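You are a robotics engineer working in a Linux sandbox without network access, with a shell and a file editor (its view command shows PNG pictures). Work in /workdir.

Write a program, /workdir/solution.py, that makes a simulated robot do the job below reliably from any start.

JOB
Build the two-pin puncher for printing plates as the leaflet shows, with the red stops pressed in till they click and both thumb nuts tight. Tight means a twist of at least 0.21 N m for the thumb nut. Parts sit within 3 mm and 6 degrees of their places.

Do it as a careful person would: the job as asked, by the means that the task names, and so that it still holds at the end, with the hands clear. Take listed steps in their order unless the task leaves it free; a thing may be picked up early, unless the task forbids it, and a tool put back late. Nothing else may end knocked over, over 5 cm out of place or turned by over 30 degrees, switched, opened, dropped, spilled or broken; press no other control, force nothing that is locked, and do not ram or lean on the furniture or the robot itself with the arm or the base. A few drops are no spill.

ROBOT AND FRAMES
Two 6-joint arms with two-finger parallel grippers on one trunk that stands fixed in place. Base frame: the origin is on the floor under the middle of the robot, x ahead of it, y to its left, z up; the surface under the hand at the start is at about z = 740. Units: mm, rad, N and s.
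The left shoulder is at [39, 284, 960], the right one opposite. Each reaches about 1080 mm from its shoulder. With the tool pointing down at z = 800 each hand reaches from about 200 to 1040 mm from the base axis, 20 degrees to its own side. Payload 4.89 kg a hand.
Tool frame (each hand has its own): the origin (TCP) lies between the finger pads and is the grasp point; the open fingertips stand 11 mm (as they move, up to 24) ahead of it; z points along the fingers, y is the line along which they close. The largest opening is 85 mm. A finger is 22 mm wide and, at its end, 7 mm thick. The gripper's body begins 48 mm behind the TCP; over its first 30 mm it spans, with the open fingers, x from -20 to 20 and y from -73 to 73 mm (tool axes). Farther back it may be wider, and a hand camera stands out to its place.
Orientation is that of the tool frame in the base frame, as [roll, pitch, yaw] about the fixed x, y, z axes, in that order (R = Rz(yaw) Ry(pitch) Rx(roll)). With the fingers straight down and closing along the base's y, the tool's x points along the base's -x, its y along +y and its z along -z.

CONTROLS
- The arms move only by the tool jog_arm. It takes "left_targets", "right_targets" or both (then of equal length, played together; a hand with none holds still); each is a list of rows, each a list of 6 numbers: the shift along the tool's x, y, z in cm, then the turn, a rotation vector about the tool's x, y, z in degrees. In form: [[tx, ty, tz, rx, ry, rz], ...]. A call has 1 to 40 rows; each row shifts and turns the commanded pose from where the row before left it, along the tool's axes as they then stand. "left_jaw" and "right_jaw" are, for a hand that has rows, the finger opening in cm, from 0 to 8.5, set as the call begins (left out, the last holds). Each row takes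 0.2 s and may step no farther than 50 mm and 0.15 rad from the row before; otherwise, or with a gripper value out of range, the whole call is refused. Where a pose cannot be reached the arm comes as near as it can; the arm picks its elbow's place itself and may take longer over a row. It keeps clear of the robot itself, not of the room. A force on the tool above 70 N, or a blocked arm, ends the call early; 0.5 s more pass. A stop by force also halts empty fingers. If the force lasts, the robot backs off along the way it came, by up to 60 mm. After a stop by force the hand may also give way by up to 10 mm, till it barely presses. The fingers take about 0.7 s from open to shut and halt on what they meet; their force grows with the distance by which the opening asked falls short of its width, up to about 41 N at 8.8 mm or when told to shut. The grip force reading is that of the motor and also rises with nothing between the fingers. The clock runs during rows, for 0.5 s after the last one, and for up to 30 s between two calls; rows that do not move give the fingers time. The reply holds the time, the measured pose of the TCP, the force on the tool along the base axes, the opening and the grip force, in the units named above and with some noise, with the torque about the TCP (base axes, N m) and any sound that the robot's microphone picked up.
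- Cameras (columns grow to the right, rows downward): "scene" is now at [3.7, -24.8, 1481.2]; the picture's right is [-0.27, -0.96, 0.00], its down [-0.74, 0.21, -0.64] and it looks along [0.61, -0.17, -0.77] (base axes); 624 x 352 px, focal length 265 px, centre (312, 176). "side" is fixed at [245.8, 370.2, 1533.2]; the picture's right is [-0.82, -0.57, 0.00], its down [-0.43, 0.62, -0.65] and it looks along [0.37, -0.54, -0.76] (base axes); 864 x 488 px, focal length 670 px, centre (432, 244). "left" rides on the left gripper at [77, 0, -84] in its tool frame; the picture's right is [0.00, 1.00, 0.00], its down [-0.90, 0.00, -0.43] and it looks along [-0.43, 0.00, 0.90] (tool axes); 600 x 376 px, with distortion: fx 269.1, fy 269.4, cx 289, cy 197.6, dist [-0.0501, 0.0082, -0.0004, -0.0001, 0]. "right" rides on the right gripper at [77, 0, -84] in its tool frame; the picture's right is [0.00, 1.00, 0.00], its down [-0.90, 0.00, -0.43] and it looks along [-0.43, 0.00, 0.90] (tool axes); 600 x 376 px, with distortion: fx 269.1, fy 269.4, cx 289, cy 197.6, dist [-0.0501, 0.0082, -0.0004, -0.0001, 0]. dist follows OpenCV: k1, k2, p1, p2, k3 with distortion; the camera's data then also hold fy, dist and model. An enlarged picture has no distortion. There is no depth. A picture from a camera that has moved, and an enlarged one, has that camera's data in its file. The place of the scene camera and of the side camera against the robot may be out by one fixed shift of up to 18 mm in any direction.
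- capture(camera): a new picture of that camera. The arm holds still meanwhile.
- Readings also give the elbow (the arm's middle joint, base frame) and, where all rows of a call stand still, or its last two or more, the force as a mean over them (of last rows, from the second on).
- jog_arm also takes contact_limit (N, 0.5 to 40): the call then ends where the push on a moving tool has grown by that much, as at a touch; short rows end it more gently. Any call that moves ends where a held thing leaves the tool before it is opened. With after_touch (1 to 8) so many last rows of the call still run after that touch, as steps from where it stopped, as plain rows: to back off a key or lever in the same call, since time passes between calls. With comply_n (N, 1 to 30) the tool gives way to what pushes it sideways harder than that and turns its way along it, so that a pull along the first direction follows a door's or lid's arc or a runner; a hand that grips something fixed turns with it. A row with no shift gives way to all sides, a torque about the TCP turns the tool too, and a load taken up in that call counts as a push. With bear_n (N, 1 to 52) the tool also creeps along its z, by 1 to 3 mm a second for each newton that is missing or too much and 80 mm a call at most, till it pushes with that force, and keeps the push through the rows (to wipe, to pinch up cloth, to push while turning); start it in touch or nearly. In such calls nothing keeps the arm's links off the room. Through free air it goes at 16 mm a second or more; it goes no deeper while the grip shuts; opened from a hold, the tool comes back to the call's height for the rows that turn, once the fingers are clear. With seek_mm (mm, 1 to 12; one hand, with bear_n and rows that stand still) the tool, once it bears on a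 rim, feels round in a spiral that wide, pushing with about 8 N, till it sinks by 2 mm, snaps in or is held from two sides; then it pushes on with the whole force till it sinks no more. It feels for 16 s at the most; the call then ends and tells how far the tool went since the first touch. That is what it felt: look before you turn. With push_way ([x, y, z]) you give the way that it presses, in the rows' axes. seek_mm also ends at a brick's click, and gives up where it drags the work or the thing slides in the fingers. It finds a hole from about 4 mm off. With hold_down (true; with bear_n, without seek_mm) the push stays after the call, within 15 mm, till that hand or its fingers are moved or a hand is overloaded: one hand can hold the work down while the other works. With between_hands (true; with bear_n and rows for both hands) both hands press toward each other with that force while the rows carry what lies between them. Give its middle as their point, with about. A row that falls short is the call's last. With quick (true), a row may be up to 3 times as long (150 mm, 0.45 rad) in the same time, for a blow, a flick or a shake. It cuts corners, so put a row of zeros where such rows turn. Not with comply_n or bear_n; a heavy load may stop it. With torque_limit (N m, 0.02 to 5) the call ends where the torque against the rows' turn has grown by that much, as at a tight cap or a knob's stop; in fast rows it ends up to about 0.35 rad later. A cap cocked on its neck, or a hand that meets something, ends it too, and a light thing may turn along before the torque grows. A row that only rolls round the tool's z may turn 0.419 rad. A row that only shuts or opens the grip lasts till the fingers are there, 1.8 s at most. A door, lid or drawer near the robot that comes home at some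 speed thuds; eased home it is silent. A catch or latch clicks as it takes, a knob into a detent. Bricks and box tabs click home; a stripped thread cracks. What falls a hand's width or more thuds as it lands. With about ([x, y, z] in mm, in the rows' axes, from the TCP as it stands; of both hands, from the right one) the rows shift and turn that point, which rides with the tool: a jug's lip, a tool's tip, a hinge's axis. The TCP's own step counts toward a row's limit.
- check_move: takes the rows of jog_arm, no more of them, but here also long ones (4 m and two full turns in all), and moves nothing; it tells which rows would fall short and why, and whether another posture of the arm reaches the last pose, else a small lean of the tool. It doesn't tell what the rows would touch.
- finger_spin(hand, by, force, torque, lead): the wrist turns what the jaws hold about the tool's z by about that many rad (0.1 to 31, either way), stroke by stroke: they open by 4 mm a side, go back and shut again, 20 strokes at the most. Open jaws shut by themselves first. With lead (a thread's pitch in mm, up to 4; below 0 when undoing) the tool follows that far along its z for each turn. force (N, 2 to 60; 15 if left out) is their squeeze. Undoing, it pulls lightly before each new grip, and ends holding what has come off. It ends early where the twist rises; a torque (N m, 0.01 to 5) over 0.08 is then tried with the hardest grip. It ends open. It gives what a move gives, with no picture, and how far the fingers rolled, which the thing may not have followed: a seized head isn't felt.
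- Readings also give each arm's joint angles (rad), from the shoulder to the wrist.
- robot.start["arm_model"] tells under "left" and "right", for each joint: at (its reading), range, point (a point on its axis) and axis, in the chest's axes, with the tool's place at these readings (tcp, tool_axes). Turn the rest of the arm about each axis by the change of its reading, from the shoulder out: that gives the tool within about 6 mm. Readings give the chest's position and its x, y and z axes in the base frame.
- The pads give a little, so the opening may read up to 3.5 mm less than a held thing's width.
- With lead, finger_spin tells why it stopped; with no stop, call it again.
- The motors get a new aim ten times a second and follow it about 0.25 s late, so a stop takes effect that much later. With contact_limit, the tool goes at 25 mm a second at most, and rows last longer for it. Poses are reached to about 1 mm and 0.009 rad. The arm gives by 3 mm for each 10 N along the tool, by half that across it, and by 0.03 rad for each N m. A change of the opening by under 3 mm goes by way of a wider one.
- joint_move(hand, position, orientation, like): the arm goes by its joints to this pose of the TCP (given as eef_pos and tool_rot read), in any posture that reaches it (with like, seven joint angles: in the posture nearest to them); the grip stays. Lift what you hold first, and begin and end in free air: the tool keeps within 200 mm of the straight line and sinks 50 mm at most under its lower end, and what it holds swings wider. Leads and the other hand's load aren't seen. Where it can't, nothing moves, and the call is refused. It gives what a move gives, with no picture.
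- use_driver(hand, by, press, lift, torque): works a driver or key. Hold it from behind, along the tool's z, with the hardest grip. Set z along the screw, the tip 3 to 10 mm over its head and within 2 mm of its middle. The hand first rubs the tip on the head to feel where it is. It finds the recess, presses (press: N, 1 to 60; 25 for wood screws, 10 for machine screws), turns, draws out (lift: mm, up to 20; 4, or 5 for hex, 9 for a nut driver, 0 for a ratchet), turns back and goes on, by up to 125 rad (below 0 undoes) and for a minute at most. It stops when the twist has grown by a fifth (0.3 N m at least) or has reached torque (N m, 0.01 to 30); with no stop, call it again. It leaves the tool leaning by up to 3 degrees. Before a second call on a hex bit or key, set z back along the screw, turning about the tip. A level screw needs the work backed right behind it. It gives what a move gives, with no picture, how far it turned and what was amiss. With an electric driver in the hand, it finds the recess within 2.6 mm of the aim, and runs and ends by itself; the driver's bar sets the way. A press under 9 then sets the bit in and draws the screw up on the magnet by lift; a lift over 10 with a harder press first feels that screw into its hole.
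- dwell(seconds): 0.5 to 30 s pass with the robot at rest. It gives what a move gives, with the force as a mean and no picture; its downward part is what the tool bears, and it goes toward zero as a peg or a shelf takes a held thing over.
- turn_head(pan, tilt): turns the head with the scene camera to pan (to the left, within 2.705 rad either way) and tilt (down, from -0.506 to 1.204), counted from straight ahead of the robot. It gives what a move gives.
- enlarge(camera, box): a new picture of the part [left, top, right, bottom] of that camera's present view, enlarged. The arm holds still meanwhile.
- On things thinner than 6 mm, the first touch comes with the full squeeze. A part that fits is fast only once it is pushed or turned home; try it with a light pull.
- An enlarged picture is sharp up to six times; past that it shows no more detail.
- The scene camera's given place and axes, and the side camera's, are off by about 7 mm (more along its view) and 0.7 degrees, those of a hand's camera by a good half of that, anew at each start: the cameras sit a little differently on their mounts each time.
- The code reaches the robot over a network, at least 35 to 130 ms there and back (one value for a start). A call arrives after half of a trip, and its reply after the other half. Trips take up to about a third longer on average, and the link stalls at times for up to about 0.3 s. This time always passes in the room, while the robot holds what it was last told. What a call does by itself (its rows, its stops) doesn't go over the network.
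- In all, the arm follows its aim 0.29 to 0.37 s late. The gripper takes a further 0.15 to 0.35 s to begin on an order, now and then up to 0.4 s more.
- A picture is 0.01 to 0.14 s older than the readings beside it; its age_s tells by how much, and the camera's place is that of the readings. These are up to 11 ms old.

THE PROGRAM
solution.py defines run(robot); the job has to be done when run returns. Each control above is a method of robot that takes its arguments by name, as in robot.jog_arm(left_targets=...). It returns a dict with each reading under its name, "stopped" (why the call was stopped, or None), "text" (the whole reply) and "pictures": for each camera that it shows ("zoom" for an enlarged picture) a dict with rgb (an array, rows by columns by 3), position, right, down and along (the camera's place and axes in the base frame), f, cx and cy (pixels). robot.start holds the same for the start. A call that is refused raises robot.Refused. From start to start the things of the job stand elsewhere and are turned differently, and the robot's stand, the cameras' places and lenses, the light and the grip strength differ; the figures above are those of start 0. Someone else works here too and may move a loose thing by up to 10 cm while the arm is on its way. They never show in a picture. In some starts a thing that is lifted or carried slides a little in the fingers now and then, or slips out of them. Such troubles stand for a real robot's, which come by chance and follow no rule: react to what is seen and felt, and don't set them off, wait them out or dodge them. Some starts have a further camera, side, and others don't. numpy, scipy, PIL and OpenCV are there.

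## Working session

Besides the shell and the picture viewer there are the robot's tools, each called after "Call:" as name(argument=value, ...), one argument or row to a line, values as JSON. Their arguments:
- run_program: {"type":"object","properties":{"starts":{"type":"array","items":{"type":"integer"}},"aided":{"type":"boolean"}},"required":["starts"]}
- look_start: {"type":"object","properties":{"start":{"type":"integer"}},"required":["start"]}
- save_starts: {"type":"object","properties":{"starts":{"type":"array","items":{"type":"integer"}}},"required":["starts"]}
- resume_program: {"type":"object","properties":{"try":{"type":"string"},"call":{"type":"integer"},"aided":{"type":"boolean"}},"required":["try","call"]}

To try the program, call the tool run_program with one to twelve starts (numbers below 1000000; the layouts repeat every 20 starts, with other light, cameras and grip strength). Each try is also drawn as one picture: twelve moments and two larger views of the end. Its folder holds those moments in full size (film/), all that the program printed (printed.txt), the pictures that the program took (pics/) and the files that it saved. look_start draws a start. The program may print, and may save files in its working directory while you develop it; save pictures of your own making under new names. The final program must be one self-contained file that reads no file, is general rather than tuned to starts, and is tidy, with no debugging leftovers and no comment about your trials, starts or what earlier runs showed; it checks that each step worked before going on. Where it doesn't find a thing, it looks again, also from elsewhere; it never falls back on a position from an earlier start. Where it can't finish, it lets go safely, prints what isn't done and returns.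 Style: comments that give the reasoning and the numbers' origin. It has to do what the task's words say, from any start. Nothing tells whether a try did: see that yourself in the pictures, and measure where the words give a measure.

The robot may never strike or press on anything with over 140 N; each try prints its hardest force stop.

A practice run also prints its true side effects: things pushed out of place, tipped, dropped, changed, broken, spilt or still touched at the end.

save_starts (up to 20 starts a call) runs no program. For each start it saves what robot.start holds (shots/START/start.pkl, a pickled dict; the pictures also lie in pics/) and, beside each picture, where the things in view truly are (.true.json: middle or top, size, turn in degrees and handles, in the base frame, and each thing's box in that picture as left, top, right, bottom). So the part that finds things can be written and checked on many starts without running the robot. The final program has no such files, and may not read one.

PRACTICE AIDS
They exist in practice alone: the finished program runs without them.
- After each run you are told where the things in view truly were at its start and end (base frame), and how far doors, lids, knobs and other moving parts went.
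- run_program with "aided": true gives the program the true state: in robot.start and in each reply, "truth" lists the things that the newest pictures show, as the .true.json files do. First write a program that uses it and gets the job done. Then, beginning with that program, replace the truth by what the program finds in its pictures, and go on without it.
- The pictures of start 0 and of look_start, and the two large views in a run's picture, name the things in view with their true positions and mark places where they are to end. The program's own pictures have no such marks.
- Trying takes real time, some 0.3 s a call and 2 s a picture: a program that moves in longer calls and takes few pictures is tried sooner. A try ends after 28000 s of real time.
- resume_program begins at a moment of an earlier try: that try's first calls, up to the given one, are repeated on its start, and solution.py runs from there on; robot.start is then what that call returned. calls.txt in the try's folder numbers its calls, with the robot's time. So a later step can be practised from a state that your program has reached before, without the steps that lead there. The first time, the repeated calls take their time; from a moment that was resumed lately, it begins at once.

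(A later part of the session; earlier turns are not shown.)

```bash
cd /workdir && sed -n 260,760p solution.py
```

```text
            'blue', 0.33)
DIE = Kind('die', Shape(posts=[(0, 0, 10, 0, 21.2, 0.75)], holes=[(0, 0, 3.3, 21.2, 0.75)]),
           'black', 0.4, pair(50, -12, 10), rise=10, width=20, tips=12.7)
STOP = Kind('red stop', Shape(posts=[(0, 0, 6.9, 7.5, 20.5, 0.2), (0, 0, 3, 0, 8.5, 0)]),
            'red', 0.4, pair(22, 14, 12.5), rise=7.5, width=14, tips=10.5, proud=1,
            ground='wood', foot=TABLE + 30.5)
SPACER = Kind('spacer', Shape(posts=[(0, 0, 10.5, 0, 15, 0.6)], holes=[(0, 0, 4.4, 15, 0.65)]),
              'white', 0.33, pair(95, 17, 20), rise=41, width=21, tips=3)
PLATE = Kind('guide plate', Shape(boxes=[(110, 28, 0, 13)],
                                  holes=pair(95, 16, 4.4, 13, 0.7) + pair(50, -13, 9.2, 13, 0.7),
                                  bores=pair(95, 16, 4.4, 13, 0.7) + pair(50, -13, 3.3, 13, 0.7)),
             'white', 0.45, [(0, 1, 35)], rise=26, width=56, tips=2.5, turns=(0,), yaws=(0, np.pi))
NUT = Kind('thumb nut', Shape(posts=[(0, 0, 14, 5, 14, 0.6), (0, 0, 8, 0, 6, 0)], holes=[(0, 0, 4.4, 14, 0.6)]),
           'brass', 0.3, pair(95, 17, 48), rise=13, width=28, tips=4, proud=7.3)
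SPRING = Kind('spring', Shape(posts=[(0, 0, 8.1, 1.4, 22.3, 0), (0, 0, 8.8, 22.3, 23.7, 0), (0, 0, 8.8, 0, 1.4, 0)],
                              holes=[(0, 0, 4.2, 23.7, 0)]),
              'yellow', 0.22, pair(50, -12, 43), rise=5, width=17.6, tips=7)
PIN = Kind('pin', Shape(posts=[(0, 0, 8, 30.3, 43, 0.5), (0, 0, 3.15, 0, 31.5, 0.7), (0, 0, 4, 41.8, 51.8, 0.9)]),
           'grey', 0.48, pair(50, -12, 36.4), rise=30.3, width=16, tips=32)
BAR = Kind('press bar', Shape(boxes=[(68, 12, 0, 13)], posts=[(0, 0, 19.7, 24.5, 37, 1.3), (0, 0, 8, 12, 25, 0)],
                              holes=pair(50, 0, 4.7, 13, 0)),
           'blue', 0.42, [(0, -12, 79.4)], rise=9, width=40, tips=22, turns=(0, np.pi), yaws=(np.pi / 2,))
# The wooden block in which the stops stand at first, with holes 40 mm apart.
BLOCK = Shape(boxes=[(80, 20, 0, 38)], holes=pair(20, 0, 3.3, 38, 0) + pair(60, 0, 3.3, 38, 0))
PITCH = 1.25  # of the studs' thread

LEAFLET_ORDER = [DIE, STOP, SPACER, PLATE, NUT, SPRING, PIN, BAR]
# The surest first: a spring could pass for a nut and a die for a pin, not the other way round.
SEARCH_ORDER = [PLATE, BAR, STOP, DIE, SPRING, SPACER, NUT, PIN]
EITHER_END_UP = [DIE, SPACER, SPRING]


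def body_of(kind):
    return [(kind.shape, np.eye(4))]


# ------------------------------------------------------ pictures and fits
# A "body" is a list of (shape, pose in the body's frame).


def tint_and_light(rgb):
    """The tint, as log(green / red) and log(green / blue), which shadows leave alone."""
    level = np.log(cv2.GaussianBlur(rgb.astype(np.float32), (0, 0), 1) + 6)
    return level[..., 1:2] - level[..., ::2], level[..., 1]


def table_tint(rgb):
    """The green table's tint for one camera, from a wide picture that it fills."""
    tint = tint_and_light(rgb)[0].reshape(-1, 2)
    return np.median(tint[(tint.min(1) > 0.02) & (tint.sum(1) > 0.12)], 0)


def colour_masks(rgb, green):
    """Sort the pixels by colour.

    Colours are counted from the table's, which takes out the camera's cast and
    exposure. The middles were measured on the parts; the table itself scatters
    by 0.02, and anything grey lies 0.2 from it.
    """
    tint, light = tint_and_light(rgb)
    tint = tint - green
    table, grey = norm(tint) < 0.075, norm(tint - (-0.14, -0.15)) < 0.11
    light = light - np.median(light[table] if table.any() else light)
    masks = {'table': table,
             'grey': grey,
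             'black': grey & (light < -0.1),
             'white': grey & (light > 0.15),
             'blue': norm(tint - (-0.03, -0.29)) < 0.08,
             'wood': norm(tint - (-0.43, 0.24)) < 0.16,
             'card': norm(tint - (-0.31, 0.1)) < 0.05,
             'red': (tint[..., 0] < -0.7) & (abs(tint[..., 1]) < 0.25),
             'yellow': (tint[..., 1] > 0.45) | (tint[..., 1] > 0.1) & (tint[..., 0] > -0.28) & (light > 0.2)}
    # Seen from straight above, a nut glares white.
    masks['brass'] = masks['yellow'] | masks['white'] & (light > 0.35)
    return masks


class View:
    """One enlarged, and so undistorted, picture with its camera's pose."""

    def __init__(self, picture, tcp, mount, green):
        self.rgb, self.f, self.tcp, self.green = picture['rgb'], picture['f'], tcp, green
        self.place(mount)
        self.centre = np.array([picture['cx'], picture['cy']]) - 0.5
        self.size = np.array(self.rgb.shape[1::-1])

    @cached_property
    def colours(self):
        return colour_masks(self.rgb, self.green)

    @property
    @lru_cache(4)  # they are large, so only the last few views keep theirs
    def gradients(self):
        # The root lifts the dark tones, where the die and the base have their edges.
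        smooth = cv2.GaussianBlur(16 * np.sqrt(self.rgb.astype(np.float32) + 8), (0, 0), 1)
        return [cv2.Sobel(smooth, -1, *d, scale=1 / 8) for d in ((1, 0), (0, 1))]

    def steepness(self):
        return np.hypot(*map(norm, self.gradients))

    @cached_property
    def faint(self):
        """The least slope that is an edge; most of any picture is plain, so its median is the grain."""
        return max(1.0, 3 * np.median(self.steepness()))

    def place(self, mount):
        self.mount, self.camera = mount, self.tcp @ mount
        self.eye = self.camera[:3, 3]

    def reduced(self, by):
        cx, cy = by * (self.centre + 0.5)
        rgb = cv2.resize(self.rgb, None, fx=by, fy=by, interpolation=cv2.INTER_AREA)
        return View({'rgb': rgb, 'f': by * self.f, 'cx': cx, 'cy': cy}, self.tcp, self.mount, self.green)

    def project(self, points):
        q = apply(inv(self.camera), points)
        return self.f * q[..., :2] / np.maximum(q[..., 2:], 1) + self.centre

    def on_level(self, uv, z):
        """Where the rays through pixels meet the level z."""
        xy = (np.asarray(uv, float) - self.centre) / self.f
        ray = np.concatenate([xy, np.ones_like(xy[..., :1])], -1) @ self.camera[:3, :3].T
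        return self.eye + ray * (z - self.eye[2]) / np.minimum(ray[..., 2:], -1e-3)

    def spread(self, image, corner, cell, shape):
        """An image of this view's size, laid out on a level grid that begins at `corner`."""
        q = apply(inv(self.camera), corner + cell * np.array([EY, EX, 0 * EZ]))
        K = np.array([[self.f, 0, self.centre[0]], [0, self.f, self.centre[1]], [0, 0, 1]])
        return cv2.warpPerspective(image.astype(np.float32), K @ np.c_[q[0] - q[2], q[1] - q[2], q[2]], shape[::-1],
                                   flags=cv2.WARP_INVERSE_MAP | cv2.INTER_LINEAR)

    def inside(self, uv, border=2):
        return ((uv >= border) & (uv < self.size - border - 1)).all(-1)

    def pixels_per_mm(self, point):
        return self.f / max(apply(inv(self.camera), point)[2], 1)

    @staticmethod
    def sample(image, uv):
        uv = np.atleast_2d(uv).astype(np.float32)
        grid = uv if uv.ndim == 3 else uv[None]
        out = cv2.remap(image, grid[..., 0], grid[..., 1], cv2.INTER_LINEAR,
                        borderMode=cv2.BORDER_REPLICATE)
        return out if uv.ndim == 3 else out[0]

    def hidden(self, points, solids, grown=-0.15):
        hidden = np.zeros(len(points), bool)
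        for shape, T in solids:
            hidden |= shape.hides(apply(inv(T), points), apply(inv(T), self.eye), grown)
        return hidden

    def edges(self, body, T, cover=()):
        """The body's visible edge points, their pixels and their normals there."""
        solids = [(shape, T @ L) for shape, L in body]
        found = []
        for shape, S in solids:
            points, ways, tests = shape.outline(apply(inv(S), self.eye))
            found.append((apply(S, points), ways @ S[:3, :3].T, apply(S, tests)))
        points, ways, tests = (np.vstack(a) for a in zip(*found))
        uv = self.project(points)
        seen = self.inside(uv) & ~self.hidden(tests, solids) & ~self.hidden(tests, cover, 0.5)
        along = unit(self.project(points + 0.1 * ways) - uv)
        return points[seen], uv[seen], np.c_[-along[:, 1], along[:, 0]][seen]

    def away_from_edges(self, solids, by):
        """An image that is 0 within `by` mm of the solids' edges and 1 elsewhere."""
        image = np.ones(self.rgb.shape[:2], np.float32)
        for shape, T in solids:
            if self.inside(self.project(T[:3, 3]), -self.size).all():
                scale = self.pixels_per_mm(T[:3, 3])
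                _, uv, normals = self.edges([(shape, np.eye(4))], T, [s for s in solids if s[1] is not T])
                along = (2 if shape.boxes else 0.6) * scale * normals[:, ::-1] * (1, -1)
                strokes = np.round(np.stack([uv - along, uv + along], 1)).astype(np.int32)
                cv2.polylines(image, list(strokes), False, 0, int(np.ceil(2 * by * scale)))
        return image

    def silhouette(self, hulls, grown):
        """A mask of what convex clouds of points cover, and `grown` mm more."""
        mask = np.zeros(self.rgb.shape[:2], np.uint8)
        for hull in hulls:
            uv = self.project(hull)
            if self.inside(uv, -150).any():
                outline = cv2.convexHull(np.round(uv).astype(np.int32))
                cv2.fillConvexPoly(mask, outline, 1)
                cv2.polylines(mask, [outline], True, 1, int(np.clip(2 * grown * self.pixels_per_mm(hull[0]), 1, 50)))
        return mask > 0

    def slope(self, uv, normals):
        """The change of colour across each edge, at a row of pixels per edge."""
        nx, ny = normals.T[..., None, None].astype(np.float32)
        gx, gy = (self.sample(gradient, uv) for gradient in self.gradients)
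        return norm(gx * nx + gy * ny)

    def nearest_edges(self, uv, normals, reach):
        """How far along each normal the best edge lies; NaN where there is none."""
        if not len(uv):
            return np.zeros(0)
        steps = np.arange(-reach - 0.5, reach + 0.51, 0.5)
        g = self.slope(uv[:, None] + steps[:, None] * normals[:, None], normals)
        mid = g[:, 1:-1]
        peak = (mid > g[:, :-2]) & (mid >= g[:, 2:]) & (mid > self.faint)
        merit = peak * np.minimum(mid, 4 * self.faint) * np.exp(-(steps[1:-1] / reach) ** 2)
        i, row = merit.argmax(1) + 1, np.arange(len(uv))
        a, b, c = g[row, i - 1], g[row, i], g[row, i + 1]
        offset = steps[i] + 0.25 * (a - c) / np.minimum(a - 2 * b + c, -1e-6)
        return np.where(peak.any(1), offset, np.nan)

    def best_shift(self, uv, normals, reach):
        """The shift of an outline, in pixels, that lays it on the most edges."""
        pick = slice(None, None, max(1, len(uv) // 250))
        uv, normals, best = uv[pick], normals[pick], np.zeros(2)
        step = max(1.0, reach / 24)
        for span, by in ((reach, step), (step, step / 3)):
            axis = np.arange(-span, span + by / 2, by)
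            shifts = best + np.stack(np.meshgrid(axis, axis), -1).reshape(-1, 2)
            g = self.slope(uv[:, None] + shifts, normals)
            merit = (g / (g + 3 * self.faint)).mean(0)
            best = shifts[merit.argmax()]
        return best, merit.max()


ON_TABLE = np.eye(6)[[0, 1, 5]]
SLIDE_FLAT = np.eye(6)[:2]
SLIDE = np.eye(6)[:3]


def robust_step(J, miss, scale):
    """Solve J step = miss, with little heed to rows that are off by more than `scale`."""
    step = np.zeros(J.shape[1])
    for _ in range(8):
        w = 1 / (1 + ((miss - J @ step) / scale) ** 2)
        step = np.linalg.solve(J.T @ (w[:, None] * J) + 0.02 * np.eye(len(step)), J.T @ (w * miss))
    return step


def fit_edges(views, edges, T, freedoms, search, widest):
    """Move a thing along the given twists till its `edges(view, T)` lie on the pictures'.

    With `search` (mm) it first tries all places that far along the first two
    twists. Returns the pose and the share of the edges that the pictures show,
    in the direction where that is least: a plate's long sides alone don't tell
    where it is.
    """
    def match(view, reach):
        scale = view.pixels_per_mm(T[:3, 3])
        points, uv, normals = edges(view, T)
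        moved = [view.project(points + 1e-3 * (t[:3] + np.cross(t[3:], points - T[:3, 3]))) for t in freedoms]
        J = ((np.array(moved) - view.project(points)) * normals).sum(-1).T * 1e3
        return J / scale, view.nearest_edges(uv, normals, max(1.5, reach * scale)) / scale, normals

    points, uv, normals = edges(views[0], T)
    if search and len(points) >= 12:
        shift, _ = views[0].best_shift(uv, normals, search * views[0].pixels_per_mm(T[:3, 3]))
        mid = points.mean(0)
        J = views[0].project(mid + freedoms[:2, :3]) - views[0].project(mid)
        T = shifted(T, np.linalg.solve(J.T, shift) @ freedoms[:2, :3])
    # The last reach is under a chamfer's width, so that its two edges aren't mixed up.
    for reach in [r for r in (8.0, 5.0, 3.0, 2.0, 1.4, 1.0, 0.6, 0.4, 0.3) if r <= widest]:
        J, miss, normals = (np.concatenate(a) for a in zip(*(match(view, reach) for view in views)))
        seen = np.isfinite(miss)
        if seen.sum() < 12:
            return T, 0.0
        T = twisted(T, robust_step(J[seen], miss[seen], reach / 3) @ freedoms)
    shown, wanted = normals[seen].T @ normals[seen], normals.T @ normals + np.eye(2)
    return T, np.linalg.eigvals(np.linalg.solve(wanted, shown)).real.min()


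def fit(view, body, T, freedoms, search=0.0, cover=()):
    """Fit a body that the `cover` solids may hide; a long one may be turned by 2 degrees."""
    widest = 5 if body[0][0].boxes else 2
    return fit_edges([view], lambda v, S: v.edges(body, S, cover), T, freedoms, search, widest)


# -------------------------------------------------------------- the hands


class Trouble(Exception):
    """A step didn't go as planned; the message says what was seen."""


def tip_lead(opening):
    """How far the fingertips stand ahead of the TCP (found by touching the table)."""
    return float(np.interp(opening, (0, 16, 30, 43, 56, 70, 85), (23.8, 24.1, 23.6, 22.2, 19.8, 16.2, 11)))


def stated_mount():
    """The hand camera in the tool frame, as the robot's description gives it."""
    c, s = np.cos(np.radians(25.5)), np.sin(np.radians(25.5))
    mount = pose((77, 0, -84))
    mount[:3, :3] = np.array([[0, 1, 0], [-c, 0, -s], [-s, 0, c]]).T
    return mount


def rows_between(poses):
    moves = [inv(A) @ B for A, B in zip(poses, poses[1:])]
    return [[*(M[:3, 3] / 10).tolist(), *np.degrees(turn_between(np.eye(4), M)).tolist()] for M in moves]


class Hand:
    """One arm with its gripper and camera.

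    Rows move the commanded pose, which no reading tells and which is truer than
    any one reading. So it is kept here as `aim`, with its variance as `doubt`.
    """

    STILL = [[0.0] * 6]

    def __init__(self, robot, side):
        self.robot, self.side, self.reply = robot, side, robot.start
        self.outward = 1 if side == 'left' else -1
        self.mount, self.calibrated = stated_mount(), False
        self.aim, self.doubt = self.tcp, 0.1
        self.load, self.heard, self.survey = None, '', []
        picture = robot.start['pictures'][side]
        self.frame = np.array(picture['rgb'].shape[1::-1])
        self.focal, self.middle = picture['f'], np.array([picture['cx'], picture['cy']])
        self.green = table_tint(picture['rgb'])
        model = robot.start['arm_model'][side]
        p, across = np.array(model['point']), np.array(model['axis'][1])
        self.shoulder = p[0] + robot.start['chest position']
        self.stretch = norm(np.cross(p[3] - p[1], across)) + norm(np.cross(p[4] - p[3], across))
        self.wrist_aside = (p[5] - p[0]) @ across
        self.wrist_link = abs((p[6] - p[5]) @ model['axis'][5])
        self.wrist_to_tcp = abs((model['tcp'] - p[5]) @ model['axis'][6])

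    # Readings

    def read(self, name):
        return self.reply[f'{self.side}_{name}']

    @property
    def tcp(self):
        return pose(self.read('eef_pos'), Rotation.from_euler('xyz', self.read('tool_rot')).as_rotvec())

    @property
    def opening(self):
        return self.read('grip_width')

    @property
    def clicked(self):
        """A stop snaps as it goes home and pops if it is pulled out again."""
        return self.heard.rfind('snap') > self.heard.rfind('pop')

    # Reach

    def heading(self, T):
        """The direction of the upright plane in which the arm works at this pose."""
        wrist = T[:3, 3] - self.wrist_to_tcp * T[:3, 2] - self.shoulder
        aside = np.clip(self.wrist_aside / norm(wrist[:2]), -1, 1)
        return np.arctan2(wrist[1], wrist[0]) - np.arcsin(aside)

    def yaw(self, T):
        """The hand's yaw, counted the way round that the last joint can go."""
        return self.heading(T) + self.twist(T)

    def wrist(self, T):
        """Where the three joints of the wrist are at this pose, from the hand inward."""
        cos, sin = np.cos(self.heading(T)), np.sin(self.heading(T))
        out, up = unit(np.array([T[0, 2] * cos + T[1, 2] * sin, T[2, 2]]))
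        links = [self.wrist_to_tcp * T[:3, 2], self.wrist_link * np.array([-up * cos, -up * sin, out]),
                 self.wrist_aside * np.array([-sin, cos, 0])]
        return T[:3, 3] - np.cumsum(links, 0)

    def twist(self, T):
        return wrap(np.arctan2(T[1, 1], T[0, 1]) - np.pi / 2 - self.heading(T))

    def spare_reach(self, T):
        """How many mm the arm has left at this pose; below 0 it can't get there."""
        span = norm(self.wrist(T)[2] - self.shoulder)
        # The last joint ends at 3.05 rad, and the elbow folds no closer than 130 mm.
        return self.stretch - span if abs(self.twist(T)) < 2.85 and span > 160 else -100.0

    def can_go(self, *goals):
        """Ask the robot, which also knows where it would run into itself."""
        path = self.way(goals, 60)
        rows = rows_between([self.aim] + path[::-(len(path) // 40 + 1)][::-1])
        return 'fall short' not in self.robot.check_move(**{f'{self.side}_targets': rows})['text']

    # Moving

    def call(self, control, **arguments):
        self.reply = getattr(self.robot, control)(**arguments)
        if 'commanded pose is now the measured one' in (self.reply['stopped'] or ''):
            self.aim, self.doubt = self.tcp, 0.1
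        self.heard += self.reply.get('heard') or ''
        if self.load:
            self.check_load()
        return self.reply['stopped']

    def check_load(self):
        load = self.load
        if 'left the tool' in (self.reply['stopped'] or '') or self.opening < load.width / 3:
            self.load, self.aim, self.doubt = None, self.tcp, 1.0
            raise Trouble(f'the {load.kind.name} slipped out of the {self.side} hand')
        if load.kind is PIN and self.opening < load.width - 5:
            # The fingers have closed on its spigot, so it hangs 11 to 20 mm lower.
            load.grip, load.width = inv(self.tcp) @ shifted(self.tcp @ load.grip, -16 * EZ), self.opening
            raise Trouble(f'the pin slid in the {self.side} hand')

    def jog(self, rows, jaw=None, **options):
        if jaw is not None:
            options[f'{self.side}_jaw'] = float(np.clip(jaw / 10, 0, 8.5))
        return self.call('jog_arm', **{f'{self.side}_targets': rows}, **options)

    def between(self, A, B, step):
        """Poses from A to B, at most `step` mm and 0.14 rad apart."""
        spin = self.yaw(B) - self.yaw(A)
        tip = turn_between(A, pose(rotvec=spin * -EZ) @ B)
        way = B[:3, 3] - A[:3, 3]
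        n = int(np.ceil(max(norm(way) / step, np.hypot(spin, norm(tip)) / 0.14, 1e-6)))
        return [twisted(twisted(A, np.r_[way, tip] * t), np.r_[0, 0, 0, spin * t * EZ])
                for t in np.arange(1, n + 1) / n]

    def way(self, goals, step):
        """Poses through all the goals, with a rest at sharp corners, which the lagging arm would cut."""
        path, going = [self.aim], np.zeros(3)
        for goal in goals:
            if not np.allclose(goal, path[-1], atol=1e-4):
                before, going = going, unit(goal[:3, 3] - path[-1][:3, 3])
                rests = 1 if before.any() and before @ going < 0.6 else 0
                path += [path[-1]] * rests + self.between(path[-1], goal, step)
        return path[1:] + path[-1:]

    def follow(self, poses, jaw=None, **options):
        """Play one row for each pose; tells why the arm stopped, if it did."""
        start = self.aim
        for i in range(0, len(poses), 40):
            path = [self.aim] + poses[i:i + 40]
            self.aim = path[-1]
            try:
                stopped = self.jog(rows_between(path), jaw, **options)
            except self.robot.Refused:
                self.aim = path[0]
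                raise
            if stopped and "on the row's line" in stopped:
                self.aim = min(path, key=lambda T: norm(T[:3, 3] - self.tcp[:3, 3]))
                self.doubt += 0.05
            if stopped:
                return stopped
        steps = norm(np.diff([T[:3, 3] for T in [start] + poses], axis=0))
        if steps.max() > 0.01 and 'contact_limit' not in options:
            self.correct_aim(steps[steps > 0.01][-1], steps.sum())

    def correct_aim(self, last_step, length):
        """Weigh the reading against the reckoned aim, as a Kalman filter does.

        The tool scatters about its aim by 0.45 mm after a row of 1 mm and by
        1 mm after a long one. Tool angles are read to 0.001 rad, which makes
        the reckoning less sure with each mm travelled.
        """
        miss = self.tcp[:3, 3] - self.aim[:3, 3]
        if norm(miss) > 7 or norm(turn_between(self.aim, self.tcp)) > 0.03:
            self.aim, self.doubt = self.tcp, 1.0
            return
        self.doubt += 0.005 + (0.001 * length) ** 2
        gain = self.doubt / (self.doubt + np.interp(last_step, (1, 20), (0.45, 1.0)) ** 2)
        self.aim, self.doubt = shifted(self.aim, gain * miss), (1 - gain) * self.doubt

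    def go(self, *goals, step=40, jaw=None):
        """Go through free air, and wait till the arm is steady enough for a picture."""
        for _ in range(2):
            goal = goals[-1]
            stopped = self.follow(self.way(goals, step) + [goal] * 2, jaw)
            miss = norm(self.tcp[:3, 3] - goal[:3, 3])
            if stopped or miss < 7:
                break
            goals = [goal]
        if stopped or miss > 8:
            raise Trouble(f'the {self.side} hand stopped {miss:.0f} mm short ({stopped})')

    def settle(self, goal):
        """Come down to a pose with care, the last 4 mm in short rows."""
        for above, step in ((4, 20), (2, 1), (0, 1)):
            self.go(shifted(goal, above * EZ), step=step)
            if norm(self.read('contact_force')) > 8:  # the heaviest part weighs 4 N
                raise Trouble(f'the {self.side} hand touches something on its way down')

    def feel(self, goal, limit, step=1.0):
        """Go slowly toward a pose; true if a touch ended the move."""
        return bool(self.follow(self.way([goal], step), contact_limit=limit))

    def rise(self, by, step=5):
        self.go(shifted(self.aim, by * EZ), step=step)

    def set_jaw(self, opening):
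        # The gripper begins up to 0.75 s late and then needs up to 0.7 s.
        self.jog(self.STILL * 6, opening)

    def seek(self, force, width):
        """Bear straight down and feel round for a hole."""
        way = (self.tcp[:3, :3].T @ -EZ).tolist()
        if not self.jog(self.STILL * 5, bear_n=force, push_way=way, seek_mm=width):
            self.aim, self.doubt = self.tcp, 4.0

    # Seeing

    def look(self, points, margin=12.0):
        """An enlarged picture that takes in these points and `margin` mm around them."""
        q = apply(inv(self.tcp @ self.mount), np.atleast_2d(points))
        depth = np.maximum(q[:, 2:], 20)
        uv, pad = self.focal * q[:, :2] / depth + self.middle, self.focal * margin / depth
```

```bash
cd /workdir && sed -n 760,1280p solution.py
```

```text
        uv, pad = self.focal * q[:, :2] / depth + self.middle, self.focal * margin / depth
        low, high = (uv - pad).min(0), (uv + pad).max(0)
        # Past six times a picture shows no more detail.
        size = self.frame * np.clip(((high - low) / self.frame).max(), 1 / 6, 1)
        corner = np.clip((low + high - size) / 2, 0, self.frame - size)
        return self.enlarge([*corner, *(corner + size)])

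    def enlarge(self, box):
        reply = self.robot.enlarge(camera=self.side, box=[int(round(b)) for b in box])
        # The place given with a picture is less true than the tool's reading.
        view = View(reply['pictures']['zoom'], self.tcp, self.mount, self.green)
        return view


def calibrate(views, mount, body, T, known):
    """Find how a camera truly sits on its hand, from pictures of one resting body.

    One mount and, unless it is `known`, one place of the body on the table have
    to explain all the views. At first they disagree by many mm, so each is
    fitted on its own to learn which pixels show which edge. Returns the mount,
    the body's pose and the median miss in mm.
    """
    def varied(x):
        return mount @ pose(x[:3], x[3:6] / 300), T if known else twisted(T, x[6:] * (1, 1, 0.01) @ ON_TABLE)

    def misses(x):
        tried, S = varied(x)
        out = []
        for view, (points, uv, normals) in zip(views, matches):
            view.place(tried)
            out.append(((uv - view.project(apply(S, points))) * normals).sum(1)
                       / view.pixels_per_mm(S[:3, 3]))
        return np.concatenate(out)

    def merit(depth):
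        for view in views:
            view.place(mount @ pose(depth * EZ))
        return sum(v.best_shift(*v.edges(body, T)[1:], 16 * v.pixels_per_mm(T[:3, 3]))[1] for v in views)

    # The camera is off most along its view, which changes the size of what it sees.
    mount = mount @ pose(max(np.arange(-15, 16, 3), key=merit) * EZ)
    for search, reach in ((16, 1.5), (6, 1.0), (0, 0.8), (0, 0.5), (0, 0.4), (0, 0.4)):
        matches = []
        for view in views:
            view.place(mount)
            S = T
            if search:
                S = fit(view, body, S, ON_TABLE, search)[0]
                S = fit(view, body, S, np.eye(6)[[0, 1, 2, 5]])[0]
            points, uv, normals = view.edges(body, S)
            offset = view.nearest_edges(uv, normals, max(1.5, reach * view.pixels_per_mm(S[:3, 3])))
            ok = np.isfinite(offset)
            matches.append((apply(inv(S), points[ok]), (uv + offset[:, None] * normals)[ok], normals[ok]))
        for scale in (3 * reach, reach / 3) if search else (reach / 3,):
            miss = misses(np.zeros(9))
            J = np.array([miss - misses(0.01 * x) for x in np.eye(9)]).T / 0.01
            mount, T = varied(robust_step(J, miss, scale))
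    return mount, T, np.median(abs(misses(np.zeros(9))))


# ---------------------------------------------------------- finding things


def stencils(shape, cell, yaw):
    """Weights for a shape's widest top face and for a band round it, on a level grid."""
    n = int((shape.radius + 10) / cell)
    xy = cell * np.stack(np.mgrid[-n:n + 1, -n:n + 1], -1) @ upright((0, 0, 0), yaw)[:2, :2]
    if shape.boxes:
        out = (abs(xy) - shape.boxes[0][:2]).max(-1)
        # A knob or a stud hides some of both.
        counts = np.all([norm(xy - p[:2]) > p[2] + 8 for p in shape.posts], 0)
    else:
        out = norm(xy) - shape.radius
        counts = np.all([norm(xy) > h[2] + 1 for h in shape.holes], 0)
    face = counts * np.clip(0.5 - (out + 1) / cell, 0, 1)
    band = counts * np.clip(1.5 - abs(out - 1.5 - cell) / cell, 0, 1)
    return face / face.sum(), band / band.sum()


def best_of(views, shape, poses):
    """Of a long thing's possible poses the one that its edges and holes bear out, made finer."""
    def shown(view):
        return view.inside(view.project(apply(poses[0], shape.outline(1e3 * EZ)[0]))).mean()

    best = sorted(views, key=shown)[::-1][:2]
    ways = [[fit(view, [(shape, np.eye(4))], T, ON_TABLE, 8) for view in best] for T in poses]
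    return max(ways, key=lambda fits: sum(share for _, share in fits))[0][0]


def sweep(views, kind, area, taken=()):
    """Where things of this kind stand between two corners, the surest first.

    All pictures are laid out at the height of its top face. There they agree:
    the face has its colour and a band round it the ground's. The band counts
    twice, so the rim of something larger or a picture on a leaflet scores little.
    Places within the `taken` solids are left out.
    """
    shape = kind.shape
    cell = 4.0 if shape.boxes else 2.0
    size = tuple(np.ceil((area[1] - area[0]) / cell).astype(int))
    corner = np.r_[area[0], kind.foot + shape.face]
    sums = sum(v.spread(np.dstack([v.colours[kind.colour], v.colours[kind.ground], np.ones_like(v.colours['table'])]),
                        corner, cell, size) for v in views)
    shares = cv2.split(sums / np.maximum(sums[..., 2:], 0.5))
    best, yaws = np.zeros(size), np.zeros(size)
    for yaw in np.radians(np.arange(0, 180, 2.5)) if shape.boxes else [0.0]:
        face, band = (cv2.filter2D(share, -1, weights, borderType=cv2.BORDER_CONSTANT)
                      for share, weights in zip(shares, stencils(shape, cell, yaw)))
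        score = face * band ** 2
        yaws[score > best] = yaw
        best = np.maximum(best, score)
    found = []
    while best.max() > kind.least:
        at = np.unravel_index(best.argmax(), size)
        T = upright((*(corner[:2] + cell * np.array(at)), kind.foot), yaws[at])
        if all(other.distance(apply(inv(S), [T[:3, 3] + 15 * EZ]))[0] > 6 for other, S in taken):
            found.append(best_of(views, shape, [T, T @ HALF_TURN]) if shape.boxes else T)
        cv2.circle(best, (int(at[1]), int(at[0])), int(shape.radius / cell) + 4, 0, -1)
    return found


def postures(kind, propped):
    """Ways that a part may lie, close enough together for a fit to get from one to any other.

    Each is a yaw and a tilt about the part's x and y axes. A long part lies
    askew only if it is `propped` on something.
    """
    if kind.shape.boxes:
        # On its side the bar rests on the knob's rim, tilted by 73 degrees.
        rolls, pitches = ((0,), (-14, -7, 7, 14)) if kind is PLATE else ((-73, 0, 73), (-36, -18, 18, 36))
        tilts = [(roll, 0) for roll in rolls] + [(180, 0)] * (kind is BAR)
        if propped:
            tilts += [(-28, 0), (28, 0), *itertools.product(rolls, pitches)]
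        ways = [(yaw, *tilt) for yaw in range(0, 180, 5) for tilt in tilts]
    else:
        step = 15 if kind is PIN else 30  # moves its ends by about 6 mm; lying flat, the usual way, gets twice as many
        ways = [(yaw, tilt, 0) for tilt in range(0, 91 if kind in EITHER_END_UP else 181, step)
                for yaw in np.arange(0, 359, step / (2 if tilt == 90 else np.sin(np.radians(tilt)) + 1e-6))]
    return [pose(rotvec=turn) for turn in Rotation.from_euler('ZYX', np.array(ways)[:, [0, 2, 1]], True).as_rotvec()]


def tint_of(kind):
    """The colour that a part keeps from all sides and in the hand's shadow."""
    return {'black': 'grey', 'white': 'grey', 'yellow': 'brass'}.get(kind.colour, kind.colour)


def strays(views, kind, solids, others):
    """Spots where a part of this kind may have fallen, the likeliest first.

    Table, base and plate are plain, so edges that nothing known accounts for
    give a part away, the more so with its colour between them.
    """
    cell = 4.0
    size = tuple(np.ceil((AREA[1] - AREA[0]) / cell).astype(int))
    # Threads, coils, glints and the insides of holes have edges of their own.
    busy = [apply(T, hull) for shape, T in solids
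            for hull in shape.hulls[len(shape.boxes):] + [circle(x, y, z, r)[0] for x, y, r, z, _ in shape.holes]]
    layers = []
    for view, other in zip(views, others):
        blur = 5 * view.pixels_per_mm(view.on_level(view.size / 2, TABLE))
        open_to_view = ~view.silhouette(busy, 3) & (cv2.dilate(np.uint8(other), None, iterations=8) == 0)
        edges = (view.steepness() > max(2 * view.faint, 5)) * view.away_from_edges(solids, 3) * open_to_view
        edges = np.minimum(cv2.GaussianBlur(edges, (0, 0), blur), 0.25) * 4
        tint = cv2.GaussianBlur(np.float32(view.colours[tint_of(kind)] * open_to_view), (0, 0), blur)
        layers.append(np.dstack([edges, tint, np.ones_like(tint)]))
    best, heights = np.zeros(size), np.zeros(size)
    for z in TABLE + np.arange(10, 70, 10):
        edges, tint, count = cv2.split(sum(view.spread(layer, np.r_[AREA[0], z], cell, size)
                                           for view, layer in zip(views, layers)))
        score = edges * (tint + 0.05 * count) / np.maximum(count, 2) ** 2
        heights[score > best] = z
        best = np.maximum(best, score)
    spots = np.dstack([*(AREA[0, :, None, None] + cell * np.indices(size)), heights])
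    found = []
    while best.max() > 0.1 and len(found) < 12:
        at = np.unravel_index(best.argmax(), size)
        found.append(np.r_[spots[at], best.max()])
        cv2.circle(best, (int(at[1]), int(at[0])), 6, 0, -1)
    return found


def posture(views, kind, spot, levels, solids):
    """How a part lies near `spot`, on one of the levels, by two close views; None if it isn't there.

    Each posture is slid over blurred copies of the views, and the best few are
    fitted freely to the sharp ones. An edge that shows speaks for a pose and one
    that doesn't against it, so a nut's collar tells which way up it is. The edges
    of the known `solids` count for nothing.
    """
    shape, body = kind.shape, body_of(kind)
    grain = max(1.0, shape.radius / 30)  # a long part is sought more coarsely and further afield
    blurred = [view.reduced(0.8 / grain / view.pixels_per_mm(spot)) for view in views]
    strange = {view: view.away_from_edges(solids, 0.8) for view in views + blurred}
    tints = {view: view.colours[tint_of(kind)].astype(np.float32) for view in views + blurred}
    shifts = grain * grid(*2 * [np.arange(-21, 22, 1.5)], [0])

    def slid(T):
        merit, waist = 0, apply(T, shape.waist)
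        for view in blurred:
            _, uv, normals = view.edges(body, T)
            if len(uv) < 12:
                return -np.inf, T
            every = len(uv) // 80 + 1
            by = view.project(waist + shifts) - view.project(waist)
            uv = uv[::every, None] + by
            normals = normals[::every]
            g = np.maximum(view.slope(uv, normals) - view.slope(uv, normals[:, ::-1] * (1, -1)), 0)
            tint = view.sample(tints[view], view.project(apply(T, shape.core))[:, None] + by).mean(0)
            votes = view.sample(strange[view], uv) * (g / (g + 3 * view.faint) * (1 + tint) - 0.6)
            votes = every * votes.sum(0).reshape(29, 29)
            # The views may disagree by a step, as the level is not exact.
            merit += (cv2.dilate(votes, None) + 0.1 * votes).ravel()
        return merit.max(), shifted(T, shifts[merit.argmax()])

    def fitted(T):
        for widest in (8 if shape.boxes else 2, 1):
            T, share = fit_edges(views, lambda view, S: view.edges(body, S, solids), T, np.eye(6), 0, widest)
        evidence, tint = 0, 0
        for view in views:
            _, uv, normals = view.edges(body, T, solids)
            if len(uv):
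                shown = np.isfinite(view.nearest_edges(uv, normals, max(1.0, 0.4 * view.pixels_per_mm(spot))))
                evidence += (view.sample(strange[view], uv) * (2 * shown - 1)).sum()
            tint += view.sample(tints[view], view.project(apply(T, shape.core))).mean() / len(views)
        # Only a part that sits in a hole or on a stud can be inside another solid.
        points = apply(T, np.vstack(shape.hulls))
        sunk = any(other.distance(apply(inv(S), points)).min() < -2.5 for other, S in solids)
        likely = share > (0.7 if shape.boxes else 0.45) and tint > 0.3 and shape.lowest(T) > TABLE - 3.5
        return (evidence * (1 - 0.4 * sunk) if likely else min(evidence, 0)), T

    def best(found, count):
        return sorted(found, key=lambda entry: -entry[0])[:count]

    def turned(T, turn):
        return T @ pose(shape.waist, turn) @ pose(-shape.waist)

    tried = [entry for R in postures(kind, len(levels) > 1)
             for entry in best((slid(shape.resting(R, (*spot[:2], z))) for z in levels[::2 if shape.boxes else 1]), 2)]
    # Only small features tell the two ends apart, and a fit may stick a few degrees off.
    ends = np.pi * np.array([0 * EX, EX, EY, EZ][:4 if kind is PLATE else 1 if kind in (*EITHER_END_UP, BAR) else 2])
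    found = best((fitted(turned(T, turn)) for _, T in best(tried, 16) for turn in ends), 3)
    nudges = 0.12 / grain * np.array([0 * EX, EX, -EX, EY, -EY])
    evidence, T = best(found + [fitted(turned(T, turn)) for _, T in found for turn in nudges], 1)[0]
    return at_rest(kind, T, solids) if evidence > 45 * grain else None


def at_rest(kind, T, solids):
    """The pose put straight and on its floor, where it is that within the fit's error."""
    shape, waist, tilt = kind.shape, apply(T, kind.shape.waist), tilt_of(T)
    if kind in EITHER_END_UP and tilt > np.pi / 2:
        T, tilt = shape.flipped(T), np.pi - tilt
    off = round(tilt / (np.pi / 2)) * np.pi / 2 - tilt
    # The lowest prop, a nut, tilts the plate by 3.6 degrees.
    if abs(off) < np.radians(3 if shape.boxes else 6):
        T = twisted(T, np.r_[0, 0, 0, off * unit(np.cross(EZ, T[:3, 2]))])
    floors = [TABLE] + [S[2, 3] + other.face for other, S in solids
                        if other.boxes and other.distance(apply(inv(S), [waist]))[0] < shape.height]
    T = shifted(T, waist - apply(T, shape.waist))
    drop = min((shape.lowest(T) - floor for floor in floors), key=abs)
    return shifted(T, -drop * EZ) if abs(drop) < 2.5 else T


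# --------------------------------------------------------- what is in the way


class Room:
    """The other things on the table, as far as the pictures can't rule them out.

    A ray that meets the table or a known part has gone through air, and things
    are solid from the table up. What no ray clears counts as 260 mm high, a
    little over the leaflets, which are the tallest things here.
    """

    CELL, LEVELS = 5.0, np.arange(10, 260, 10)

    def __init__(self, views, solids):
        size = tuple(((AREA[1] - AREA[0]) / self.CELL).astype(int))

        def seen(masks, level):
            return np.any([view.spread(mask, np.r_[AREA[0], TABLE + level], self.CELL, size) > 0.9
                           for view, mask in zip(views, masks)], 0)

        def patches(*colours):
            """The broad areas of these colours, with what is printed or lies on them."""
            area = seen([sum(view.colours[colour] for colour in colours) for view in views], 0)
            area = cv2.morphologyEx(np.uint8(area), cv2.MORPH_CLOSE, np.ones((21, 21)))
            return cv2.dilate(cv2.morphologyEx(area, cv2.MORPH_OPEN, np.ones((15, 15))), np.ones((7, 7))) > 0

        known = [apply(T, shape.corners) for shape, T in solids]
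        self.clear = [cv2.erode(np.uint8(view.colours['table'] | view.silhouette(known, 5)), None) for view in views]
        paper, brown = patches('white'), patches('card', 'wood')
        free = np.zeros(size, bool)
        free[:int(150 / self.CELL)] = True  # the floor between robot and table
        self.gaps, self.tops = [], np.full(size, TABLE, np.float32)
        for level in self.LEVELS:
            # The leaflets lean away by 37 degrees; a cell for each level makes 27.
            free[1:] |= free[:-1] & paper[1:] & (level > 10)
            # What is brown, the card blank or the roller's tray, is under 70 mm high.
            free |= seen(self.clear, level) | brown & ~paper & (level > 70)
            self.gaps.append(self.distances(free))
            self.tops[~free] = TABLE + level + 10
        self.gaps = np.array(self.gaps + [np.full(size, 1e3, np.float32)])

    def distances(self, free):
        return self.CELL * (cv2.distanceTransform(np.uint8(free), cv2.DIST_L2, 5) - 0.5)

    def cells(self, points):
        cells = np.round((points[..., :2] - AREA[0]) / self.CELL).astype(int)
        return tuple(np.clip(cells, 0, np.array(self.tops.shape) - 1).T)

    def gap(self, points):
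        """How far sideways each point is from anything that comes up to 10 mm under it."""
        level = np.clip((points[:, 2] - TABLE) / 10 - 2, 0, len(self.LEVELS)).astype(int)
        return self.gaps[(level, *self.cells(points))]

    def ground(self, solids, margin):
        """A map of how high everything stands, the solids too, widened by `margin`."""
        ground = self.tops.copy()
        for hull in (apply(T, hull) for shape, T in solids for hull in shape.hulls):
            outline = cv2.convexHull(np.int32(np.transpose(self.cells(hull)[::-1])))
            ground = np.maximum(ground, cv2.fillConvexPoly(0 * ground, outline, float(hull[:, 2].max())))
        width = 2 * round(margin / self.CELL) + 1
        return cv2.dilate(ground, cv2.getStructuringElement(cv2.MORPH_ELLIPSE, (width, width)))

    def large_things(self):
        """For each view, a mask of the other things that are too large to be a small part."""
        masks = []
        for clear in self.clear:
            _, labels, stats, _ = cv2.connectedComponentsWithStats(cv2.morphologyEx(1 - clear, cv2.MORPH_OPEN, None))
            masks.append((labels > 0) & (stats[:, cv2.CC_STAT_AREA] > 3000)[labels])
        return masks


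@lru_cache
def hand_hull(opening):
    """Slices of points through the fingers, the gripper and the camera, in the tool frame.

    A finger is 7 mm thick at its end and 24 from 22 mm up, where its links begin.
    """
    lead, pad = tip_lead(opening), opening / 2
    slices = [(0, 11, pad, pad + thick, lead - back)
              for back, thick in ((0, 7), (11, 7), (22, 24), (33, 24), (45, 33), (58, 38))]
    slices += [(0, 20, 8, 73, -48), (0, 20, 8, 73, -65), (0, 40, 8, 60, -85), (0, 45, 8, 45, -120),
               (0, 50, 8, 50, -170), (85, 30, 4, 30, -65), (85, 30, 4, 30, -105)]
    return np.array([[(x + i * hx, side * y, z) for i in (-1, 0, 1) for side in (-1, 1)
                      for y in np.linspace(inner, outer, 4)] for x, hx, inner, outer, z in slices])


FINGER_SLICES = 6
# The undersides of the wrist's three housings; the last is the forearm's end, which needs twice the room.
WRIST_JOINTS = np.array([size * grid(np.linspace(-1, 1, 6), np.linspace(-1, 1, 4), [-1]) for size in (45, 50, 85)])


def outreach(hand, T, opening):
    """The slices of a hand at pose T, and those of the three joints of its wrist."""
    return np.vstack([apply(T, hand_hull(round(opening))), hand.wrist(T)[:, None] + WRIST_JOINTS])


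def tip_height(T, opening):
    return apply(T, hand_hull(round(opening))[0])[:, 2].min()


def crowding(slices, room, solids, margin):
    """A cost that grows as slices come nearer than `margin` to anything, and jumps at a touch."""
    points = slices.reshape(-1, 3)
    gap = room.gap(points)
    for shape, T in solids:
        if norm(points - T[:3, 3]).min() < shape.radius + shape.height + margin:
            gap = np.minimum(gap, shape.distance(apply(inv(T), points)))
    gap = gap.reshape(len(slices), -1).min(1)
    return (np.maximum(margin - gap, 0) ** 2 + 600 * (gap < 0.5)).sum()


class Load:
    """A held part, with its pose in the tool frame and its edges as first seen there."""

    def __init__(self, kind, width, view, T, cover):
        self.kind, self.width, self.origin, self.grip = kind, width, T, inv(view.tcp) @ T
        points, uv, normals = view.edges(body_of(kind), T, cover)
        scale = view.pixels_per_mm(T[:3, 3])
        offsets = view.nearest_edges(uv, normals, 0.5 * scale) / scale
        seen = np.isfinite(offsets)
        self.points, self.normals = apply(inv(T), points[seen]), normals[seen]
        self.offsets = self.normals * offsets[seen, None]

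    def follow(self, view):
        """Allow for a slide in the fingers.

        The camera rides with the part, so its edges keep their pixels unless it
        slid. Depth is uncertain by half a mm, so a change in depth alone is ignored.
        """
        def edges(view, T):
            points = apply(T, self.points)
            return points, view.project(points) + scale * self.offsets, self.normals

        before, axes = view.tcp @ self.grip, view.tcp[:3, :3].T
        scale = view.pixels_per_mm(before[:3, 3])
        # Between flat pads a part can tip only round the line of their closing; a knob can also turn.
        tipping = axes[1:3 if self.kind is BAR else 2]
        any_way = np.vstack([np.c_[axes, 0 * axes], np.c_[0 * tipping, tipping]])
        downward = np.c_[[EZ, axes[1]], np.zeros((2, 3))]
        # Its weight pulls it down, so that account wins unless another fits clearly better.
        T, share = fit_edges([view], edges, before, downward, 10, 1)
        other, better = fit_edges([view], edges, before, any_way, 7, 3)
        if better > share + 0.08:
            T, share = other, better
        if share > 0.45 and np.percentile(norm(edges(view, T)[1] - edges(view, before)[1]), 80) > 0.4 * scale:
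            self.grip = inv(view.tcp) @ T


# ------------------------------------------------- the bench and its survey


@dataclass(eq=False)
class Part:
    kind: Kind
    pose: np.ndarray
    proud: float = 0.0  # how far a mounted stop or nut has yet to be pressed or screwed down


class Bench:
    """What is known of the table, and how the hands get about over it."""

    HIGH = TABLE + 335  # the fingertips clear the leaflets by 50 mm

    def __init__(self, robot):
        self.hands = [Hand(robot, side) for side in ('left', 'right')]
        self.room = self.base = self.block = None
        self.others = None  # masks of what the first survey showed besides the parts
        self.loose = []
        self.built = []  # the mounted parts, with their poses in the base's frame
        self.askew = 0.0  # turns all close looks, so that a second search sees things anew
        self.aside = 0.0  # shifts the survey likewise, till one has shown the base

    def body(self, but=None):
        return body_of(BASE) + [(part.kind.shape, part.pose) for part in self.built if part is not but]

    def solids(self, but=None):
        solids = [(shape, self.base @ T) for shape, T in self.body(but)]
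        solids += [(part.kind.shape, part.pose) for part in self.loose if part is not but]
        return solids if self.block is None else solids + [(BLOCK, self.block)]

    def wanted(self, kind):
        return len(kind.seats) - sum(part.kind is kind for part in self.built)

    def missing(self, kind):
        return self.wanted(kind) - sum(part.kind is kind for part in self.loose)

    # Getting about

    def parking(self, hand):
        """Out at the hand's own side, where the other has the whole table to itself."""
        return hand_down((340, 640 * hand.outward, self.HIGH))

    def parked(self, hand):
        return flat_distance(hand.aim, self.parking(hand)) < 20

    def park(self, hand):
        if not self.parked(hand):
            self.travel(hand, self.parking(hand), 85)

    def other(self, hand):
        return self.hands[hand is self.hands[0]]

    def use(self, hand):
        self.park(self.other(hand))

    def route(self, hand, goal, opening, ground, bulge):
        """Poses that follow the ground to above the goal, in an arc that wide, and their cost.

        A held part is kept low and, where that is no great way round, over bare
        table: there a fall does no harm.
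        """
        way = (goal - hand.aim)[:3, 3] * (1, 1, 0)
        path = [hand.aim] + hand.between(hand.aim, goal, 20 / (1 + 2 * abs(bulge) / max(norm(way), 1)))
        arc = bulge * np.sin(np.linspace(0, np.pi, len(path)))
        path = [shifted(T, aside * np.cross(EZ, unit(way))) for T, aside in zip(path, arc)]
        held = [apply(T @ hand.load.grip, hand.load.kind.shape.skin) if hand.load else T[None, :3, 3] for T in path]
        lifts = []
        for T, load in zip(path, held):
            points = np.vstack([*outreach(hand, T, opening), load])
            lifts.append((ground[self.room.cells(points)] - points[:, 2]).max() + (14 if hand.load else 25))
        straight = np.array([T[2, 3] for T in path])
        # Be up in good time before a thing, and stay up till past it.
        z = maximum_filter1d(straight + lifts, 3 if hand.load else 5)
        floor = slice(None, None, len(path) - 1 if hand.load else 1)
        z[floor] = np.maximum(z, straight)[floor]
        index = np.arange(len(z))
        z = (z - 30 * abs(index - index[:, None])).max(1)
        path = [shifted(T, up * EZ) for T, up in zip(path, z - straight)]
        if min(map(hand.spare_reach, path)) < min(5, hand.spare_reach(hand.aim) - 1):
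            return np.inf, path
        cost = len(path) + abs(np.diff(np.r_[straight[0], z, straight[-1]])).sum() / 20
        if hand.load:
            cost += sum((load[:, 2].min() + up - TABLE) / 25 + (ground[self.room.cells(load)].max() > TABLE)
                        for load, up in zip(held, z - straight))
            return cost, path
        return cost, path[:-1:2] + path[-1:]

    def best_route(self, hand, goal, opening):
        """The cheapest route that is clear and that the arm can follow; None if there is none."""
        far = flat_distance(hand.aim, goal)
        bulges = [b for b in (0, 30, -30, 60, -60, 100, -100, 160, -160) if abs(b) <= far / 2]
        # A narrow margin is for when the wide one would call for a great climb.
        routes = []
        for margin, penalty in ((20, 0), (10, 40), (5, 100)):
            if any(cost < penalty + far / 20 for cost, _ in routes):
                break
            ground = self.room.ground(self.solids(), margin)
            for bulge in bulges:
                cost, path = self.route(hand, goal, max(opening or 0, hand.opening), ground, bulge)
                routes.append((cost + penalty, path))
        for cost, path in sorted(routes, key=lambda route: route[0])[:5]:
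            if cost < np.inf and hand.can_go(*path, goal):
                return path
        return None

    def travel(self, hand, goal, opening=None, path=None):
        """Go to a pose with the fingers at that opening; till the table is mapped, high over everything."""
        if self.room is None:
            path = [shifted(T, max(0, self.HIGH - T[2, 3]) * EZ) for T in (hand.aim, goal)]
```

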